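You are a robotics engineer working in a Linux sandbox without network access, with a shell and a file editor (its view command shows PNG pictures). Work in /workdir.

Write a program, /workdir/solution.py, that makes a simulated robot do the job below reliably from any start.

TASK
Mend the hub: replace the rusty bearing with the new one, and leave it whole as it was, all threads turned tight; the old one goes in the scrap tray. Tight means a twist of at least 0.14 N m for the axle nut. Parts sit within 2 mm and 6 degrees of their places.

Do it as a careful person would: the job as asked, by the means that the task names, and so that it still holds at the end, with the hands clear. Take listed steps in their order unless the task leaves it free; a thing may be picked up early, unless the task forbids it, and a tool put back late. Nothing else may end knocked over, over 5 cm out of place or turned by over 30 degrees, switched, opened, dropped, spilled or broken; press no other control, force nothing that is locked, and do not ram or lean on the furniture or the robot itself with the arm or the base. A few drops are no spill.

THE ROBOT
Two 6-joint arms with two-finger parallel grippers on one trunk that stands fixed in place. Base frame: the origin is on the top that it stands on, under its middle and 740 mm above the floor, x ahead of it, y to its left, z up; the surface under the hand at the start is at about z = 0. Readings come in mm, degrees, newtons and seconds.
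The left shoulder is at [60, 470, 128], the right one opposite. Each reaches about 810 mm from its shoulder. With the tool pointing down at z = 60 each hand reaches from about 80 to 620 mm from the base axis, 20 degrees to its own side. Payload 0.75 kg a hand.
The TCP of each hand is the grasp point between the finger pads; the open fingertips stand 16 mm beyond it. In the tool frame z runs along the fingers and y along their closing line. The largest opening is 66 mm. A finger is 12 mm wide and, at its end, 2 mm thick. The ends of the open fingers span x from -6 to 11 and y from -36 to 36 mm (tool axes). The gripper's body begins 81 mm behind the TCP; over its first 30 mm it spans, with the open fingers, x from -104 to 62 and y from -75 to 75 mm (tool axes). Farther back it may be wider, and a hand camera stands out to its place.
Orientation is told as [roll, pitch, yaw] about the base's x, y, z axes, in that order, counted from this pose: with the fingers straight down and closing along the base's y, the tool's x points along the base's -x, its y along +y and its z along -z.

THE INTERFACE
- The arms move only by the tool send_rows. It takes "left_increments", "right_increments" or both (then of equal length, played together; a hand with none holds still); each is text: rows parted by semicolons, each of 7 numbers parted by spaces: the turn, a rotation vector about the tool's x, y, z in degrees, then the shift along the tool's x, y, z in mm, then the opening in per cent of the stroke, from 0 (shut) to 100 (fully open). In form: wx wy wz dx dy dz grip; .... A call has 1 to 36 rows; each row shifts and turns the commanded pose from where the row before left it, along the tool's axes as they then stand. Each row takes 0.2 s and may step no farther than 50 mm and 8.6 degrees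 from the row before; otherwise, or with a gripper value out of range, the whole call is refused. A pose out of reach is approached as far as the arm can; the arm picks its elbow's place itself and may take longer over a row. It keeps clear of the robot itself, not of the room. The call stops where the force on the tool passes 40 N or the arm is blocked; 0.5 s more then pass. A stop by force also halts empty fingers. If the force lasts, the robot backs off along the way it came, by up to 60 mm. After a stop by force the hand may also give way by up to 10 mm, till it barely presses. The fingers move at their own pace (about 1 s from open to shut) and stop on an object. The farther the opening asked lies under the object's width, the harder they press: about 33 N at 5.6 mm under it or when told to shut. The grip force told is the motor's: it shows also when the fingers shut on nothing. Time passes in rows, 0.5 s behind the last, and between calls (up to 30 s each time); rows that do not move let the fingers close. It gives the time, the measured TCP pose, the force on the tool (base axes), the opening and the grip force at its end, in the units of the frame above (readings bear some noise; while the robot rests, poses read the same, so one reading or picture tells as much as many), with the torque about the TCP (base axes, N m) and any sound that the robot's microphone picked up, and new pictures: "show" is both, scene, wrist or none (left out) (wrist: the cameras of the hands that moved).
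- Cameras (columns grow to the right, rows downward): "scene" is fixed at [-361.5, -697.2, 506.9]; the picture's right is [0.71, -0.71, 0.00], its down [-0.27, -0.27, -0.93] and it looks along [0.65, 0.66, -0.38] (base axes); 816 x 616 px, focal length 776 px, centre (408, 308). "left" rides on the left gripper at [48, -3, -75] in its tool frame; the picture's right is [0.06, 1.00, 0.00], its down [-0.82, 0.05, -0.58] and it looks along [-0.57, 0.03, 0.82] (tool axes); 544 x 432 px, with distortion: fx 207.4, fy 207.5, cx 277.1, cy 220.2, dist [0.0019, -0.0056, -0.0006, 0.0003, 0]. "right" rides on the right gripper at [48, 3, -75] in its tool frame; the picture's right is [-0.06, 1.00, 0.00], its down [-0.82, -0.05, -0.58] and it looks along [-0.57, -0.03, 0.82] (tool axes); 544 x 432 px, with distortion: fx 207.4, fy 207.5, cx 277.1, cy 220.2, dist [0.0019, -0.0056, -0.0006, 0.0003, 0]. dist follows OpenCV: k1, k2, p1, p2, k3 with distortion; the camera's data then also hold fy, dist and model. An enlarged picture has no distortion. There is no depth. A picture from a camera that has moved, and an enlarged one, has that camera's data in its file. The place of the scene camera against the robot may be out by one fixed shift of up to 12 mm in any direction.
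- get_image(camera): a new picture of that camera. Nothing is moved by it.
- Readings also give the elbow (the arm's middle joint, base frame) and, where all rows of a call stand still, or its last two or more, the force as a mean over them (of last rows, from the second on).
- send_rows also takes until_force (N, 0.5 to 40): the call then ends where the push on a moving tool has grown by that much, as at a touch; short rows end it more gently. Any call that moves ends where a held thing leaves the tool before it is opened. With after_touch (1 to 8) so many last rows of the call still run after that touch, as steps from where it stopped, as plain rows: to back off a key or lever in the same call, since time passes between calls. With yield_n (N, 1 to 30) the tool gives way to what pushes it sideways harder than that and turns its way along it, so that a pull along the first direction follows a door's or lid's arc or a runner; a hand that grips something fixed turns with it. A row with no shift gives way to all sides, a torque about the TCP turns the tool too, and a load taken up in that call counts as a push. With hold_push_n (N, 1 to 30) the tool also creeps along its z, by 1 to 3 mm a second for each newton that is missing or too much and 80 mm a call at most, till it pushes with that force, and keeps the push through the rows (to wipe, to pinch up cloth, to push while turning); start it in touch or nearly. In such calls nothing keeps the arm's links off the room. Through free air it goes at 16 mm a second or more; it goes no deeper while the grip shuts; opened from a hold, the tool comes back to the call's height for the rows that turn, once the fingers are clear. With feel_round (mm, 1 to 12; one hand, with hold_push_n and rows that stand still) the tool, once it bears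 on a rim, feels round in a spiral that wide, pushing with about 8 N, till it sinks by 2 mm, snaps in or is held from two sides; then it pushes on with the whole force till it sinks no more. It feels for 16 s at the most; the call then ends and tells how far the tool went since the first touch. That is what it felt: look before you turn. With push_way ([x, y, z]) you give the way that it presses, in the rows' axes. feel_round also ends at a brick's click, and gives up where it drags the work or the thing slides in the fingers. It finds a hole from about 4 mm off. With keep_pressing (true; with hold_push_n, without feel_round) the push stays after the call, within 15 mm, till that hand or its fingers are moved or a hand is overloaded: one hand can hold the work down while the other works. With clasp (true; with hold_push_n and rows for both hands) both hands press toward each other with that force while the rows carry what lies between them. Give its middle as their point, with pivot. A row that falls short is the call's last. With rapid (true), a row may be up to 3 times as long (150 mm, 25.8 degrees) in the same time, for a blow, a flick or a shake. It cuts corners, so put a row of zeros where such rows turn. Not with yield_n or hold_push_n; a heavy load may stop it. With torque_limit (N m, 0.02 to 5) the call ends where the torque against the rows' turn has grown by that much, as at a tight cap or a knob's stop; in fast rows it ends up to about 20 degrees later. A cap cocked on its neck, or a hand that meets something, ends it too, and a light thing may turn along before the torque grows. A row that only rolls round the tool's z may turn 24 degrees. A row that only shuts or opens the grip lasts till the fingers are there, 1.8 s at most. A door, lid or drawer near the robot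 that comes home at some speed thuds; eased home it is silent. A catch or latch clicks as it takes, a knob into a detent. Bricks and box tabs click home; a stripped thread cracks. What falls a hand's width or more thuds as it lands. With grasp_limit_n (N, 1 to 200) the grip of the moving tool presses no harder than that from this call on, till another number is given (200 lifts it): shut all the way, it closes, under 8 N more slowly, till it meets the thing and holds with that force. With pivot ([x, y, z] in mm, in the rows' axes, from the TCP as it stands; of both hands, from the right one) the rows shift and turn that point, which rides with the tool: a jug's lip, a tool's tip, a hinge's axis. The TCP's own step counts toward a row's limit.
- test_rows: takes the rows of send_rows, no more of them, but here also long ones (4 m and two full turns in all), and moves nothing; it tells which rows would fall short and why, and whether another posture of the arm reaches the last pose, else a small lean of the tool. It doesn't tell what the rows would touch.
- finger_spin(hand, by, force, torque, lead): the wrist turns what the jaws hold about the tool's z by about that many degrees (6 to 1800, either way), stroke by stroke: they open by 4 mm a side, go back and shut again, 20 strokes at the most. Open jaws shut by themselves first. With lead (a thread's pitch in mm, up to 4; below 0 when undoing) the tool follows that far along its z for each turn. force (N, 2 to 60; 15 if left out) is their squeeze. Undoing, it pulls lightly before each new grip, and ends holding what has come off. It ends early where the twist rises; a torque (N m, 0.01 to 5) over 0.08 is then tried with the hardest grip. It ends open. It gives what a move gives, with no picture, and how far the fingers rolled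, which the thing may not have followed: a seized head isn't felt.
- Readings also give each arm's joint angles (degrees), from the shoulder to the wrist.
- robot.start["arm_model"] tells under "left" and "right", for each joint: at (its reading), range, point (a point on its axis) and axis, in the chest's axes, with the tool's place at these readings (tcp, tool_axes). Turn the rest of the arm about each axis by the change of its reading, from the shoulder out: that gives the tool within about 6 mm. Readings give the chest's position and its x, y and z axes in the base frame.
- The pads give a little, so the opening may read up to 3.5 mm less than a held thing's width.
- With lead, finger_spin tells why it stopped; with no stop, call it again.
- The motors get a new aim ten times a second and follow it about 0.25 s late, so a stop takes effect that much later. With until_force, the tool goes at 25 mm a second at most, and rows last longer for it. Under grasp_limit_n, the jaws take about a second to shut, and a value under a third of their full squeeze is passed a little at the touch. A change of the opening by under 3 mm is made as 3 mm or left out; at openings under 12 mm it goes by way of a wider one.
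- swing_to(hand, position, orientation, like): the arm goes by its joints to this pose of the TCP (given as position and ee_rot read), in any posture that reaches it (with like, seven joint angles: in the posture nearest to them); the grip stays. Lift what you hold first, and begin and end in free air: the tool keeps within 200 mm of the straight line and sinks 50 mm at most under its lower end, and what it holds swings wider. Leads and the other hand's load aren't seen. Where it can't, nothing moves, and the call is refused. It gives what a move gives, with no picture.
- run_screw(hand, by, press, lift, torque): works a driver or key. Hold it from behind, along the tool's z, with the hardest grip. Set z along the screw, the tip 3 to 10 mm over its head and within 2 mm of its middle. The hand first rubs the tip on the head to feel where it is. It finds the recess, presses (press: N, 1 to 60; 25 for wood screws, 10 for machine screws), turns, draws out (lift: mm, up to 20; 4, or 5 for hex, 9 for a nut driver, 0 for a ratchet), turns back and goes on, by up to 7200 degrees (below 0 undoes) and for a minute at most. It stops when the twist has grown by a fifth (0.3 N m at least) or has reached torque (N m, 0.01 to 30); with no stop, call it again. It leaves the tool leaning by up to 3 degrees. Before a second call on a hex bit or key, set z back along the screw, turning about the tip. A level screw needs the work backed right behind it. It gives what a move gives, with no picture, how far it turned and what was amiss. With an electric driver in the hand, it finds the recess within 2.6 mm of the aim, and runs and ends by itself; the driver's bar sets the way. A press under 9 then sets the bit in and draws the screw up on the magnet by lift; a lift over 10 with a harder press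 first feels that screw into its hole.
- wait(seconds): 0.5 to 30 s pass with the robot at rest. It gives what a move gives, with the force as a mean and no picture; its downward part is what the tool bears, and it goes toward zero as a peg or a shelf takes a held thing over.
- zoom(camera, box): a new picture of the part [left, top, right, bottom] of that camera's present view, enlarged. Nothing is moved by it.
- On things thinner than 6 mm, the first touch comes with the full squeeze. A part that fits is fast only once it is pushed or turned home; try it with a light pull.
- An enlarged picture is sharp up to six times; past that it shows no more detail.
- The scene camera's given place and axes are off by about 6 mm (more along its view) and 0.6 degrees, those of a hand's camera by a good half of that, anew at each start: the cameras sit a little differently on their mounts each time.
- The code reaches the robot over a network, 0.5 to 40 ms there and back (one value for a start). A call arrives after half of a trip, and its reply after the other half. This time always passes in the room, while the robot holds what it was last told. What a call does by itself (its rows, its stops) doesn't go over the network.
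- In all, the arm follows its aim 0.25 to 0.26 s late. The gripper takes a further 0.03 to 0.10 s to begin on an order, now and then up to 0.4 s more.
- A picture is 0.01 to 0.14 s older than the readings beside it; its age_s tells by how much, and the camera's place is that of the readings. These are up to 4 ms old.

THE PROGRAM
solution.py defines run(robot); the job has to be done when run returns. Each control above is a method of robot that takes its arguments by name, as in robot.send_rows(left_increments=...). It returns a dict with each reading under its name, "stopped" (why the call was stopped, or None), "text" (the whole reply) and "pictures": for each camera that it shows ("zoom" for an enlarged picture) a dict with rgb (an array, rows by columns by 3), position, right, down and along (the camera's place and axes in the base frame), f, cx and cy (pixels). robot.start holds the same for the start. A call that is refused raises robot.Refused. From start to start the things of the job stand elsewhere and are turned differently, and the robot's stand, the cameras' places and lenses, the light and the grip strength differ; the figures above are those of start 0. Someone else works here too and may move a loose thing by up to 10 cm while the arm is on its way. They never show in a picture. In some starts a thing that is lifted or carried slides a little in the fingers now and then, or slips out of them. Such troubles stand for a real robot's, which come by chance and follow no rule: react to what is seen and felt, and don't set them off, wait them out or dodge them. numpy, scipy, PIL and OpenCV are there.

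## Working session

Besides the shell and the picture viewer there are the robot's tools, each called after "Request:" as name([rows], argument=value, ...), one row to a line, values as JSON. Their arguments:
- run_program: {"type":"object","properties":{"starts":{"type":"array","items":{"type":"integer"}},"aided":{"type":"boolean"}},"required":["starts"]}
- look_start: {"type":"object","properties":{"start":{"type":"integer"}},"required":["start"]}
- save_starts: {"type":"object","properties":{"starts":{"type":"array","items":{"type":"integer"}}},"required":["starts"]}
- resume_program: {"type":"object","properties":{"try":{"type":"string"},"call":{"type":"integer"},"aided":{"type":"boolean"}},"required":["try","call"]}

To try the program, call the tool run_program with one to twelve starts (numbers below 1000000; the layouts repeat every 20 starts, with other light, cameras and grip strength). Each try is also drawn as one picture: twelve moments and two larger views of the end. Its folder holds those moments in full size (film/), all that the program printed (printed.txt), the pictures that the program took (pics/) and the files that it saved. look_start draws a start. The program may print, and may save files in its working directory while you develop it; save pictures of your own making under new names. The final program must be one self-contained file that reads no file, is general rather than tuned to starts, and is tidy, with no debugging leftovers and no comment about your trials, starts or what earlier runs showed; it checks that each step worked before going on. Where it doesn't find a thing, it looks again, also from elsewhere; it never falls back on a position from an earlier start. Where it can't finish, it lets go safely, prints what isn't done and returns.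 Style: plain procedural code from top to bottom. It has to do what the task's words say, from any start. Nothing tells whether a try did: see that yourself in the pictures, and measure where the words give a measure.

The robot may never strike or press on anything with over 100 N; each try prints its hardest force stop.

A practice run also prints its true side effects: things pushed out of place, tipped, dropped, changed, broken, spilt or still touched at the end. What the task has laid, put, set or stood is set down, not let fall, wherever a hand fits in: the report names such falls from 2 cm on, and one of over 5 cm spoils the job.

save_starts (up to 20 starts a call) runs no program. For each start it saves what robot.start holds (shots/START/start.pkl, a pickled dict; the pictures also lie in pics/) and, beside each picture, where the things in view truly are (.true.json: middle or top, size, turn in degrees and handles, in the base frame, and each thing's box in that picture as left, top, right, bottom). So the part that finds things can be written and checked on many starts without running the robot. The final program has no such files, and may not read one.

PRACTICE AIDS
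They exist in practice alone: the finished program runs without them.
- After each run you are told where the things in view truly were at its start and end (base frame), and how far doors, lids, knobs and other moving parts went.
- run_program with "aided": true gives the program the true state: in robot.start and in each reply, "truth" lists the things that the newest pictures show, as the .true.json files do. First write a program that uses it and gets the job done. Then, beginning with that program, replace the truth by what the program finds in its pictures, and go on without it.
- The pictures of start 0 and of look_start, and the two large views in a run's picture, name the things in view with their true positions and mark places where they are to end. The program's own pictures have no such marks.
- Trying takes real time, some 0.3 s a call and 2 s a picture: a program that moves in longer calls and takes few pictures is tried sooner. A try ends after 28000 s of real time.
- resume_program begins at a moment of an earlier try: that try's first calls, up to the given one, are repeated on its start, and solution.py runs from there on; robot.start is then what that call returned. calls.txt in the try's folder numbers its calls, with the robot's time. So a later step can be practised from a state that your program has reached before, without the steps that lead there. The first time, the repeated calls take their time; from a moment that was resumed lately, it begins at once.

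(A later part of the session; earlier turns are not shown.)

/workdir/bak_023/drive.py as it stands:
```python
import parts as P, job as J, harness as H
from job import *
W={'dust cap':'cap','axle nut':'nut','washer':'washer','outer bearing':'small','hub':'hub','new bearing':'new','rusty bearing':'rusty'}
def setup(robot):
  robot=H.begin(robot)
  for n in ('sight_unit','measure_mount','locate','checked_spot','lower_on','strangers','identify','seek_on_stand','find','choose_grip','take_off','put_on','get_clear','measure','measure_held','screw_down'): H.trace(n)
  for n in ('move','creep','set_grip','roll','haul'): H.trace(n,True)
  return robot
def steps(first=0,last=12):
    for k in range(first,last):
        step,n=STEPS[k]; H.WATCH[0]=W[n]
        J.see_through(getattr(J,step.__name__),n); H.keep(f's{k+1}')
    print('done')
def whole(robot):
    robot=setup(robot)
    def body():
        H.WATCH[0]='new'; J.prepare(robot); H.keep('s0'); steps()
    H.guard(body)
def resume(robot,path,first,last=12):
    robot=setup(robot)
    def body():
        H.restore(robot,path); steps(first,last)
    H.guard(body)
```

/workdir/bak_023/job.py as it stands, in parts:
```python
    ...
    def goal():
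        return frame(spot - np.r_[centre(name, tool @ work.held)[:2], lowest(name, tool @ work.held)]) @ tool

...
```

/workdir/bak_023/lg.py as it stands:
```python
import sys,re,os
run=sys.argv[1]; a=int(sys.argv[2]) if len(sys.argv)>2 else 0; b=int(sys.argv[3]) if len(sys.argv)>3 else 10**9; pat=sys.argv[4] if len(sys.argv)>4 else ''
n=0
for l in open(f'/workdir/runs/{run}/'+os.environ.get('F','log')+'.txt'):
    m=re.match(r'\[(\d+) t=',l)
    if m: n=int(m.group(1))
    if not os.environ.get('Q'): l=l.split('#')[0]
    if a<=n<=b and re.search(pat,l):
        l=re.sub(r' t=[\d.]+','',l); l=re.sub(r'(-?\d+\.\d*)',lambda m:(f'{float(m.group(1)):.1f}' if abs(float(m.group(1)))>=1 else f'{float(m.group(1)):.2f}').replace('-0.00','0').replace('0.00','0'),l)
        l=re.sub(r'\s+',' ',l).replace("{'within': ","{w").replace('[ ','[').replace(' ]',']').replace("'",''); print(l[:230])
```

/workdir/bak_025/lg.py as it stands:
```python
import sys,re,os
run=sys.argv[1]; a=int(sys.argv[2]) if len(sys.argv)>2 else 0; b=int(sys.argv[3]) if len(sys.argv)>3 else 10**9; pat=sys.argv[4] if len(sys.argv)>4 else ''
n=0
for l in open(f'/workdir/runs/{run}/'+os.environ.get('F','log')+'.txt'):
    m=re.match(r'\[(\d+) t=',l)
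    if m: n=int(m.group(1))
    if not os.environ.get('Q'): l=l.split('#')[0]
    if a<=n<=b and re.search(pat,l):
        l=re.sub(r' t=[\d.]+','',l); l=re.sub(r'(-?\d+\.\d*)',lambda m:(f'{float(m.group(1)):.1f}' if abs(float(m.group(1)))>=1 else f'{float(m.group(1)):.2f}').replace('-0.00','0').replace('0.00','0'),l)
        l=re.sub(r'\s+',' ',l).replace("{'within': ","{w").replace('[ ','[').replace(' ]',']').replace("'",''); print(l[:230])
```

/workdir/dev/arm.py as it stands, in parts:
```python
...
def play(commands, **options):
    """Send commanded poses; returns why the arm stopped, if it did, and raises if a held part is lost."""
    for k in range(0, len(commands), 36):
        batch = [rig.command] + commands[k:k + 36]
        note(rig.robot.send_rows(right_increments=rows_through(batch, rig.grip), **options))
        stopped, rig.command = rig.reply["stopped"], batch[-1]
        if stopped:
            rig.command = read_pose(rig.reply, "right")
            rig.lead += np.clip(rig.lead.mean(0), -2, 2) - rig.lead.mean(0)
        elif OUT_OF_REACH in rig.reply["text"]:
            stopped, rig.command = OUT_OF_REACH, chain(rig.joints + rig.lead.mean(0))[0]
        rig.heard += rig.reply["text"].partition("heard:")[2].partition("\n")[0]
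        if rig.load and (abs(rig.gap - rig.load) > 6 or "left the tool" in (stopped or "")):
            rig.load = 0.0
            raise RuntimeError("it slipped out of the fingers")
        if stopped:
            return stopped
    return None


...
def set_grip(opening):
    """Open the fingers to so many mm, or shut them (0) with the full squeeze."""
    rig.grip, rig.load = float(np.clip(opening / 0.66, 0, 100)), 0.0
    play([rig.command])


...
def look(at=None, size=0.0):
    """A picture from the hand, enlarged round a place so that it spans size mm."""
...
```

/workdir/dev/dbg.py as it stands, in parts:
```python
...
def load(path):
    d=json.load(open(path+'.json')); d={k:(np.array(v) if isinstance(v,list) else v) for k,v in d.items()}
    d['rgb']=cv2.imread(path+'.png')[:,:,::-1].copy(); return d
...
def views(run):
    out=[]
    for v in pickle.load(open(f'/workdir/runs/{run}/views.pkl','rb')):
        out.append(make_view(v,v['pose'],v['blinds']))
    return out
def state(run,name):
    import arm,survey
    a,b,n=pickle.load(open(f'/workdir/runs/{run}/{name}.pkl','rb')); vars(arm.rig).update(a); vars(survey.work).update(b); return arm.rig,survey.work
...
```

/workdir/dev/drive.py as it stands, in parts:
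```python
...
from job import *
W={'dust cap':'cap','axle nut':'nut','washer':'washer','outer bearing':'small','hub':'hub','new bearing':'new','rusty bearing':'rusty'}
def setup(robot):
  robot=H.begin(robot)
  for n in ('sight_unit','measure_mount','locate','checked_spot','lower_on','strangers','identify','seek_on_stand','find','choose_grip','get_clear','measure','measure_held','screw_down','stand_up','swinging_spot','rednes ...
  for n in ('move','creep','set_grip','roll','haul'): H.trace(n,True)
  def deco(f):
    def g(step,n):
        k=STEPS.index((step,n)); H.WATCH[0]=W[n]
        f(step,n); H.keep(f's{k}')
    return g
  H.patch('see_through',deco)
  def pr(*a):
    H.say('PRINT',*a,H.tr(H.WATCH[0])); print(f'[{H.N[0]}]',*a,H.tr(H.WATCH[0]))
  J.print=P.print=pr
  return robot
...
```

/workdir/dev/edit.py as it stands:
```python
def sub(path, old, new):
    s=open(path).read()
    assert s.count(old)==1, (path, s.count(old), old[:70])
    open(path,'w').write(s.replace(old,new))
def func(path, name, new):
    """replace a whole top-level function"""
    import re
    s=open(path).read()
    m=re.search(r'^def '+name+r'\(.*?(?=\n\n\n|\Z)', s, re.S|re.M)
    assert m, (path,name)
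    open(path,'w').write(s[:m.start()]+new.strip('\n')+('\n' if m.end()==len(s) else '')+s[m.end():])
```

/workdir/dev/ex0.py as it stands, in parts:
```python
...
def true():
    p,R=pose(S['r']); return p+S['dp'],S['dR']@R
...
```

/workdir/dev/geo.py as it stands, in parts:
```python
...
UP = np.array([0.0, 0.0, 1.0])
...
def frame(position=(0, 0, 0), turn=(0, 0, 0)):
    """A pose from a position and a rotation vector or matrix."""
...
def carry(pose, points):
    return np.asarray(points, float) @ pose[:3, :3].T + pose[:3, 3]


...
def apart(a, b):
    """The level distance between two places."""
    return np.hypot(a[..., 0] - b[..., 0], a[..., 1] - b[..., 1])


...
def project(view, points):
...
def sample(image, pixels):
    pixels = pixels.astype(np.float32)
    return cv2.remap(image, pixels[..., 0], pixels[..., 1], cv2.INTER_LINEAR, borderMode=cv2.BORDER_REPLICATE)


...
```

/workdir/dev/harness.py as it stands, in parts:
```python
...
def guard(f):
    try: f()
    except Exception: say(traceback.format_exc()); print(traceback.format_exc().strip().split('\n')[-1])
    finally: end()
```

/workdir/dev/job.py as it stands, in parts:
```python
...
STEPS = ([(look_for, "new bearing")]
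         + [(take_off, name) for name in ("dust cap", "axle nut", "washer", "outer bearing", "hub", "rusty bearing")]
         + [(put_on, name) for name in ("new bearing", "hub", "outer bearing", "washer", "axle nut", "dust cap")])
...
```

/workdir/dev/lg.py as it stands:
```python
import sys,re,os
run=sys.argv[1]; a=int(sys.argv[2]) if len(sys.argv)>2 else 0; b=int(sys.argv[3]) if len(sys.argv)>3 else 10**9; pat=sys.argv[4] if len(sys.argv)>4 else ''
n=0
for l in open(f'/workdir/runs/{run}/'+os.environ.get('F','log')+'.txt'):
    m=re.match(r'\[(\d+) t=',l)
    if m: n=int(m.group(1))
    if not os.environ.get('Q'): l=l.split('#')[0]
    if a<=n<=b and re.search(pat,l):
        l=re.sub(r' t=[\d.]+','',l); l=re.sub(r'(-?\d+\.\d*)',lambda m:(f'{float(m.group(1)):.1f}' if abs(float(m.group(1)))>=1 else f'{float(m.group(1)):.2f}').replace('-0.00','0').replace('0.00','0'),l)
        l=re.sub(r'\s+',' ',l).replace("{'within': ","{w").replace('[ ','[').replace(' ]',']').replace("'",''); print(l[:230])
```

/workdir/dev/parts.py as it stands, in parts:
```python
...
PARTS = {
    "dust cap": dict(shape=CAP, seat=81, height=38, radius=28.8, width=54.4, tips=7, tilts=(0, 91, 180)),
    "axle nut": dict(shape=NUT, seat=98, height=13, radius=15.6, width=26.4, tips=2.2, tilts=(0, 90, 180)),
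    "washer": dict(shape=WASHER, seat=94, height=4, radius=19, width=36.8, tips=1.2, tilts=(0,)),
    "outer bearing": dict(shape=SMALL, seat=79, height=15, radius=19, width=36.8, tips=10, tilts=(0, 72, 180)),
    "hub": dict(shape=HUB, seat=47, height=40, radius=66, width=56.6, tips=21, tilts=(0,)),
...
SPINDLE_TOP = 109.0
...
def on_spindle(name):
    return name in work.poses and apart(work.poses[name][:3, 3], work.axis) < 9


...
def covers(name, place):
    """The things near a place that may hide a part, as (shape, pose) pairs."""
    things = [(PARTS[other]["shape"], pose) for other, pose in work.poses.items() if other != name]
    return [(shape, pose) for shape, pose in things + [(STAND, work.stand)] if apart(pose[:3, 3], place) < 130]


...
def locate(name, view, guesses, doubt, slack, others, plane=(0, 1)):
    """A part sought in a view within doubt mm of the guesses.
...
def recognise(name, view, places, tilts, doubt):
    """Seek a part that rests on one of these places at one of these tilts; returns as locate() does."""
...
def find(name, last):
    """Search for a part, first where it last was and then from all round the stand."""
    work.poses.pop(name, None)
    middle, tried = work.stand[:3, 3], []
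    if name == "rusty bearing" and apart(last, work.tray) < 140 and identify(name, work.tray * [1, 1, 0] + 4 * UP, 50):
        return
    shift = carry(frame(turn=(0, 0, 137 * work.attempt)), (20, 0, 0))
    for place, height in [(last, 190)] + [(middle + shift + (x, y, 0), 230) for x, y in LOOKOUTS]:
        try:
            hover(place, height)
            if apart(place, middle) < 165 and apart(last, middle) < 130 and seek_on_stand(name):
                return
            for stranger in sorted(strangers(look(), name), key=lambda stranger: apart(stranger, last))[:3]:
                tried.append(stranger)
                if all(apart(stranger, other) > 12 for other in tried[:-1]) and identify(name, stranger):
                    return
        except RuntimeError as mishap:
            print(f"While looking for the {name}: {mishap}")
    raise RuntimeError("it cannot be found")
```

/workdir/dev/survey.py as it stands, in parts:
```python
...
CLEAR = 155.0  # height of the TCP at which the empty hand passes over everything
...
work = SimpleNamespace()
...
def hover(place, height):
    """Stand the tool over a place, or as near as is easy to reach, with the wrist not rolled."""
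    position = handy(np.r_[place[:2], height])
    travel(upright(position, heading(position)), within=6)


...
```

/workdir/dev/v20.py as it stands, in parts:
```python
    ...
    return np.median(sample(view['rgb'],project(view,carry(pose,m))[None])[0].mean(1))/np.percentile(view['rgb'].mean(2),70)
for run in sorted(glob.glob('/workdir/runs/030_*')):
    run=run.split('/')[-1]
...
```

View /workdir/dev/a.png

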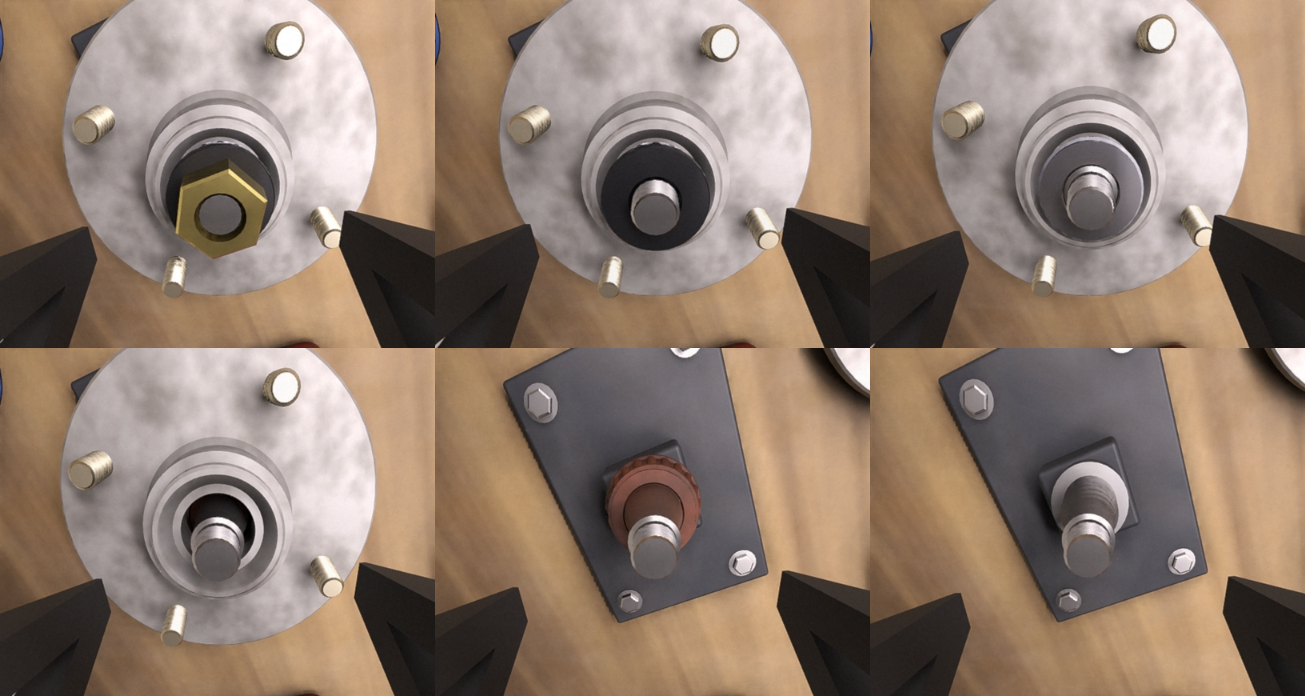

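```bash
cd /workdir/dev && python - <<'E'
from edit import *
func('parts.py','seek_on_stand','''
def black_at(view, height):
    """Whether the ring next to the spindle at this height is black, judged against the hub's flange."""
    def shades(radius, level):
        ring = [carry(frame((*work.axis, level), (0, 0, yaw)), (radius, 0, 0)) for yaw in range(0, 360, 10)]
        return sample(view["rgb"], project(view, ring)[None])[0].mean(1)

    return np.percentile(shades(13, height), 20) < 0.36 * np.median(shades(42, PARTS["hub"]["seat"] + 17))


def seek_on_spindle(name):
    """Look down on the spindle for a part.

    The outer bearing has nearly the outline of the black washer over it and of the black gap under it.
    """
    foot, part = np.r_[work.axis, 0], PARTS[name]
    hover(foot, CLEAR + 15)
    view = look(foot + 70 * UP, 170)
    guesses = [frame(foot + height * UP, work.stand[:3, :3]) for height in np.arange(part["seat"], SPINDLE_TOP + 3, 3.2)]
    pose, share, merit = locate(name, view, guesses, 2, [1, 1, 1.5, 3, 3, 3], covers(name, foot))
    if name in ("washer", "outer bearing") and black_at(view, pose[2, 3] + part["height"]) != (name == "washer"):
        return False
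    if share > 0.5 and merit > 0.8:
        work.poses[name] = pose
    return name in work.poses


def seek_on_stand(name):
    """Look for a part on the hub's flange or on the plate."""
    perches = [carry(work.stand, (x, y, 10)) for x in (-33, 33) for y in (-50, 0, 50)]
    if on_spindle("hub"):
        perches = [carry(work.poses["hub"] @ frame(turn=(0, 0, yaw)), (52, 0, 16.7)) for yaw in range(0, 360, 45)]
    pose, share, merit = recognise(name, look(np.r_[work.axis, 70], 220), perches, PARTS[name]["tilts"][::2], 25)
    if share > 0.55 and merit > 1.2:
        work.poses[name] = pose
    return name in work.poses
''')
sub('parts.py','''    shift = carry(frame(turn=(0, 0, 137''','''    by_stand = apart(last, middle) < 130
    if by_stand and seek_on_spindle(name):
        return
    shift = carry(frame(turn=(0, 0, 137''')
sub('parts.py','''            if apart(place, middle) < 165 and apart(last, middle) < 130 and seek_on_stand(name):''','''            if by_stand and name != "hub" and apart(place, middle) < 165 and seek_on_stand(name):''')
sub('drive.py',"'seek_on_stand',","'seek_on_stand','seek_on_spindle',")
E
cat > v21.py <<'E'
from dbg import *
from job import *
import glob,collections,parts
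order=["rusty bearing","hub","outer bearing","washer","axle nut","dust cap"]
R=collections.defaultdict(list)
def ratio(view,height):
    def shades(radius, level):
        ring = [carry(frame((*work.axis, level), (0, 0, yaw)), (radius, 0, 0)) for yaw in range(0, 360, 10)]
        return sample(view["rgb"], project(view, ring)[None])[0].mean(1)
    return np.percentile(shades(13, height), 20)/np.median(shades(42,64))
parts.hover=lambda *a:None
L=parts.locate; last=[None]
def loc(*a,**k): last[0]=L(*a,**k); return last[0]
parts.locate=loc
for run in sorted(glob.glob('/workdir/runs/030_*')):
    run=run.split('/')[-1]
    for v in views(run):
        if 'tag' not in v or v['tag'][1]!='near': continue
        k,tag=v['tag']; state(run,f's{k}'); poses=dict(work.poses); parts.look=lambda *a:v
        top=[n for n in order[::-1]+['new bearing'] if on_spindle(n)]
        nxt=STEPS[k][1] if k<=6 else STEPS[k+1][1]
        for name,truth in [(nxt,False)]+[(n,True) for n in top[:1]]:
            work.poses={n:p for n,p in poses.items() if n!=name}
            r=parts.seek_on_spindle(name); p,s,m=last[0]
            R[(name.replace('rusty ','').replace('new ',''),truth)].append(f'{int(r)}:{m:.1f}'+(f'/{ratio(v,p[2,3]+PARTS[name]["height"]):.2f}' if name in('washer','outer bearing') else ''))
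for k in sorted(R): print(k,' '.join(R[k]))
E
python v21.py
```

```text
('axle nut', False) 0:-2.5 0:-2.1 0:-1.8 0:-1.9 0:-2.5 0:-2.0 0:-2.2 0:-1.9 0:-2.2 0:-2.2 0:-2.3 0:-2.3
('axle nut', True) 1:4.6 1:4.5 1:5.1 1:4.8 1:4.9 1:4.6 1:5.1 1:5.0 1:5.0 1:4.8 1:4.9 1:4.9
('bearing', False) 0:-1.8 0:-0.9 0:-1.8 0:-1.2 0:-1.1 0:-1.2
('bearing', True) 1:2.9 1:4.4 1:3.1 1:4.7 1:1.9 1:3.8 1:2.7 1:4.4 1:2.9 1:4.5 1:2.8 1:4.7
('dust cap', False) 0:-2.4 0:-2.8 0:-2.7 0:-1.9 0:-3.5 0:-3.1 0:-2.2 0:-2.8 0:-2.4 0:-2.6 0:-3.3 0:-3.0
('hub', False) 0:-5.2 0:-4.8 0:-4.5 0:-5.4 0:-5.3 0:-5.0 0:-4.6 0:-5.2 0:-5.1 0:-5.0 0:-4.2 0:-4.9
('hub', True) 1:7.0 1:7.1 1:6.9 1:8.1 1:4.5 1:5.1 1:6.8 1:6.6 1:7.2 1:7.3 1:6.8 1:7.2
('outer bearing', False) 0:-0.2/0.20 0:0.7/0.18 0:0.2/0.13 0:0.6/0.20 0:0.6/0.17 0:0.1/0.15 0:0.3/0.17 0:-0.2/0.18 0:0.0/0.17 0:-0.2/0.23 0:-0.1/0.11 0:0.4/0.17
('outer bearing', True) 1:3.0/0.47 1:3.0/0.44 1:3.0/0.41 1:2.0/0.41 1:3.3/0.43 1:1.4/0.43 1:2.3/0.36 1:2.4/0.42 1:2.3/0.42 1:3.0/0.43 1:3.0/0.43 1:3.1/0.45
('washer', False) 0:1.3/0.45 0:1.3/0.41 0:1.8/0.42 0:2.1/0.41 0:0.7/0.41 0:1.4/0.42 0:1.9/0.38 0:1.7/0.40 0:1.7/0.42 0:1.7/0.42 0:1.6/0.41 0:1.7/0.41
('washer', True) 1:3.5/0.20 1:2.7/0.18 1:3.3/0.20 1:3.1/0.20 1:3.8/0.20 1:3.5/0.19 1:3.7/0.19 1:2.8/0.18 1:3.8/0.20 1:4.5/0.20 1:4.0/0.18 1:3.1/0.19
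```

```bash
cd /workdir/dev && sed -i 's/20) < 0.36 \* np.median/20) < 0.29 * np.median/' parts.py && python v21.py | grep -E "washer|outer" | sed -E 's/:[^ ]*//g' && python - <<'E'
import json,glob
d=json.load(open(sorted(glob.glob('/workdir/shots/0/pics/*scene*.true.json'))[0])); d=d if isinstance(d,list) else d['things']
print([t for t in d if 'tray' in t['name']])
E
for r in 030_start330 029_start314; do n=$(grep -n "scrap (" ../runs/$r/log.txt | head -1 | sed -E 's/.*\[([0-9]+) t=.*/\1/'); python lg.py $r $((n-28)) $n 'move|creep|set_grip|haul|lay|measure' | cut -c1-200; done
```

```text
('outer bearing', False) 0 0 0 0 0 0 0 0 0 0 0 0
('outer bearing', True) 1 1 1 1 1 1 1 1 1 1 1 1
('washer', False) 0 0 0 0 0 0 0 0 0 0 0 0
('washer', True) 1 1 1 1 1 1 1 1 1 1 1 1
[{'name': 'scrap tray', 'top': [205.0, 130.0, 4.0], 'size': [124.0, 94.0], 'yaw': -90.0}, {'name': 'scrap tray', 'centre': [205.0, 130.0, 14.0], 'size': [130.0, 100.0, 28.0], 'yaw': -90.0, 'tilt': 0, 'foot_top_z': [0.0, 28.0], 'box': [217, 332, 325, 397]}]
[431] creep ([180.8 -104.8 130.2 -0.03 0 -106.1]) {give: 7.5, free: 2.5, twist: 20} -> True | tool [179.9 -103.9 129.5 0.15 0.08 -105.2] gap 42.9 F [-0.50, -1.8, -5.7] 
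[432] move ([179.9 -103.9 135.7 0.15 0.08 -105.2]) {w8} -> 0 | tool [179.8 -103.5 133.0 0.35 0.13 -105.4] gap 42.9 F [0.20, -0.30, -7.0] 
[433] haul (rusty bearing, [215.2 104.3 22.4 -3.8 -14.0 -105.1]) -> None | tool [214.4 100.6 45.9 -3.6 -12.9 -104.9] gap 42.9 F [-3.2, -17.6, -1.0] 
[434] measure_held (rusty bearing) -> None 
[439] move ([215.1 105.0 29.9 -3.8 -14.0 -105.1]) {w2} -> 4 | tool [215.2 106.4 28.9 -3.9 -14.4 -104.8] gap 42.9 F [4.4, 11.3, -4.3] 
[444] creep ([215.1 105.0 6.9 -3.8 -14.0 -105.1]) {stride: 2, give: 2.5} -> False | tool [215.3 105.9 26.3 -4.1 -14.4 -104.8] gap 42.9 F [-1.1, -5.3, 7.7] 
[445] lay_down (rusty bearing, [215.1 105.0 20.9 -3.8 -14.0 -105.1]) -> None 
[446] set_grip (54) -> None | tool [215.4 105.4 27.1 -4.0 -14.2 -104.8] gap 53.7 F [-1.2, 1.5, -0.30] 
[447] move ([215.4 105.4 97.2 -4.0 -14.2 -104.8]) {w8} -> 0 | tool [216.1 105.8 98.3 -4.0 -14.1 -104.8] gap 53.7 F [0.50, 0.50, -4.9] 
[448] set_grip (66) -> None | tool [216.7 105.7 99.3 -4.2 -13.9 -104.7] gap 65.7 F [-0.40, -0.90, -5.9] 
[449] measure (rusty bearing, 15) {rise: 1.5} -> True 
[450] move ([216.7 105.7 155.0 -4.2 -13.9 -104.7]) {w6} -> 0 | tool [216.9 105.0 154.8 -4.3 -13.8 -104.8] gap 65.7 F [-4.8, -20.2, -4.9] 
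[451] move ([190.6 13.7 200.0 0 0 -105.1], 6) -> 0 | tool [191.1 14.4 202.8 -0.24 -0.47 -104.9] gap 65.7 F [4.3, 13.4, 3.0] 
[410] creep ([182.8 -96.7 131.7 0 -0.44 -105.6]) {give: 7.5, free: 2.5, twist: 20} -> True | tool [182.3 -97.4 131.1 0.01 -0.42 -105.0] gap 42.7 F [0, -2.0, -6.2] 
[411] move ([182.3 -97.4 137.3 0.01 -0.42 -105.0]) {w8} -> 0 | tool [182.0 -98.3 135.8 0.16 -0.26 -105.1] gap 42.7 F [-0.50, 0.90, -6.8] 
[412] haul (rusty bearing, [213.7 111.8 25.2 -4.1 -15.4 -104.8]) -> None | tool [213.8 109.6 50.1 -4.0 -14.8 -104.5] gap 42.9 F [-4.4, -17.3, -0.10] 
[413] measure_held (rusty bearing) -> None 
[418] move ([213.8 112.0 38.2 -4.1 -15.4 -104.8]) {w2} -> 4 | tool [214.7 112.3 37.2 -4.2 -15.6 -104.8] gap 42.9 F [4.5, 15.0, -3.8] 
[425] creep ([213.8 112.0 15.2 -4.1 -15.4 -104.8]) {stride: 2, give: 2.5} -> False | tool [215.1 114.3 30.2 -4.3 -16.1 -104.8] gap 42.9 F [-0.30, 0.60, 7.6] 
[426] lay_down (rusty bearing, [213.8 112.0 29.2 -4.1 -15.4 -104.8]) -> None 
[427] set_grip (54) -> None | tool [215.2 115.1 30.8 -4.3 -16.4 -104.8] gap 53.7 F [2.4, 8.3, -0.80] 
[428] move ([215.2 115.1 100.8 -4.3 -16.4 -104.8]) {w8} -> 0 | tool [216.5 116.7 100.1 -4.3 -16.3 -104.9] gap 53.7 F [1.1, 1.7, -5.5] 
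[429] set_grip (66) -> None | tool [216.0 117.4 103.7 -4.3 -16.4 -105.0] gap 65.9 F [-0.50, -2.2, -4.3] 
[430] measure (rusty bearing, 15) {rise: 1.5} -> True 
[431] move ([216.0 117.4 155.0 -4.3 -16.4 -105.0]) {w6} -> 0 | tool [216.4 117.9 155.9 -4.3 -16.6 -105.0] gap 65.9 F [-5.6, -21.2, -5.7] 
[432] move ([187.8 14.3 200.0 0 0 -104.8], 6) -> 0 | tool [187.5 14.6 201.0 -0.07 -0.55 -104.6] gap 65.9 F [5.3, 18.3, 4.9] 
```

```bash
cd /workdir/runs && grep -H "PRINT" 02[3-5]_*/log.txt 029_*/log.txt 030_*/log.txt | grep -E "slipped|not seen in the fing" | sed -E 's/\/log.txt:/ /; s/ t=[0-9.]+//; s/PRINT//; s/it slipped out of the fingers/SLIP/' | cut -c1-120; cd ../dev; cat >> drive.py <<'E'
def slipping(robot,chance=0.45,skip=()):
    """let go of the part at a random point of its way"""
    rng=np.random.default_rng(int(abs(robot.start['right_position'][0]*1000+robot.start['right_contact_force'][2]*10)))
    robot=setup(robot); H.WATCH[0]='new'; old=J.haul; fol=J.follow; done=set()
    def haul(name,goal):
        key=(name,apart(goal[:3,3],work.axis)<15)
        if key in done or name in skip or rng.random()>chance:
            done.add(key); return old(name,goal)
        done.add(key)
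        def cut(poses,*a,**k):
            fol(poses[:max(1,int(len(poses)*rng.uniform(.15,.9)))]); t=rig.tool[:3,3]; J.set_grip(66); J.set_grip(0)
            raise RuntimeError(f'INJECTED slip at {t.round()}')
        J.follow=cut
        try: old(name,goal)
        finally: J.follow=fol
    J.haul=haul
    H.guard(lambda: J.run(robot))
E
cat > ../solution.py <<'E'
import sys
sys.path.insert(0,'/workdir/dev')
import drive
def run(robot):
    drive.slipping(robot)
E
```

```text
024_start200 [560]  outer bearing: SLIP /small 304 -233 8 t0 y-120
024_start210 [713]  axle nut: SLIP /axle  175 -100 105 t0 y-33
024_start212 [660]  washer: SLIP /thrus 176 -200 96 t0 y-100
024_start212 [698]  washer: SLIP /thrus 175 -200 96 t0 y-97
025_start214 [441]  new bearing: SLIP /new b 201 -217 10 t7 y34
025_start214 [475]  new bearing: SLIP /new b 207 -220 11 t9 y33
025_start214 [775]  washer: SLIP /thrus 220 -210 2 t0 y-90
025_start217 [241]  outer bearing: SLIP /small 175 -99 97 t7 y-89
025_start219 [322]  hub: SLIP /trail 176 -100 67 t0 y-90
025_start221 [261]  outer bearing: SLIP /small 229 -158 8 t0 y-117
025_start221 [424]  rusty bearing: SLIP /rusty 125 -100 59 t5 y-91
025_start231 [176]  axle nut: SLIP /axle  330 -237 7 t180 y7
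025_start231 [597]  outer bearing: SLIP /small 83 -268 8 t0 y12
029_start246 [405]  rusty bearing: SLIP /rusty 175 -100 50 t1 y-68
029_start246 [501]  new bearing: it is not seen in the fingers /new b 77 -330 8 t0 y139
029_start305 [486]  axle nut: it is not seen in the fingers /axle  194 -291 49 t3 y83
029_start308 [225]  washer: SLIP /thrus 112 -162 8 t162 y-152
029_start308 [249]  washer: SLIP /thrus 112 -162 8 t162 y-152
029_start308 [417]  washer: it is not seen in the fingers /thrus 290 -264 37 t161 y81
029_start308 [763]  hub: SLIP /trail 150 -275 20 t0 y-114
029_start309 [374]  rusty bearing: SLIP /rusty 175 -100 59 t5 y-91
029_start312 [326]  hub: SLIP /trail 177 -200 67 t0 y-90
030_start305 [397]  rusty bearing: SLIP /rusty 175 -100 50 t0 y-97
030_start305 [451]  rusty bearing: SLIP /rusty 175 -100 50 t0 y-77
```

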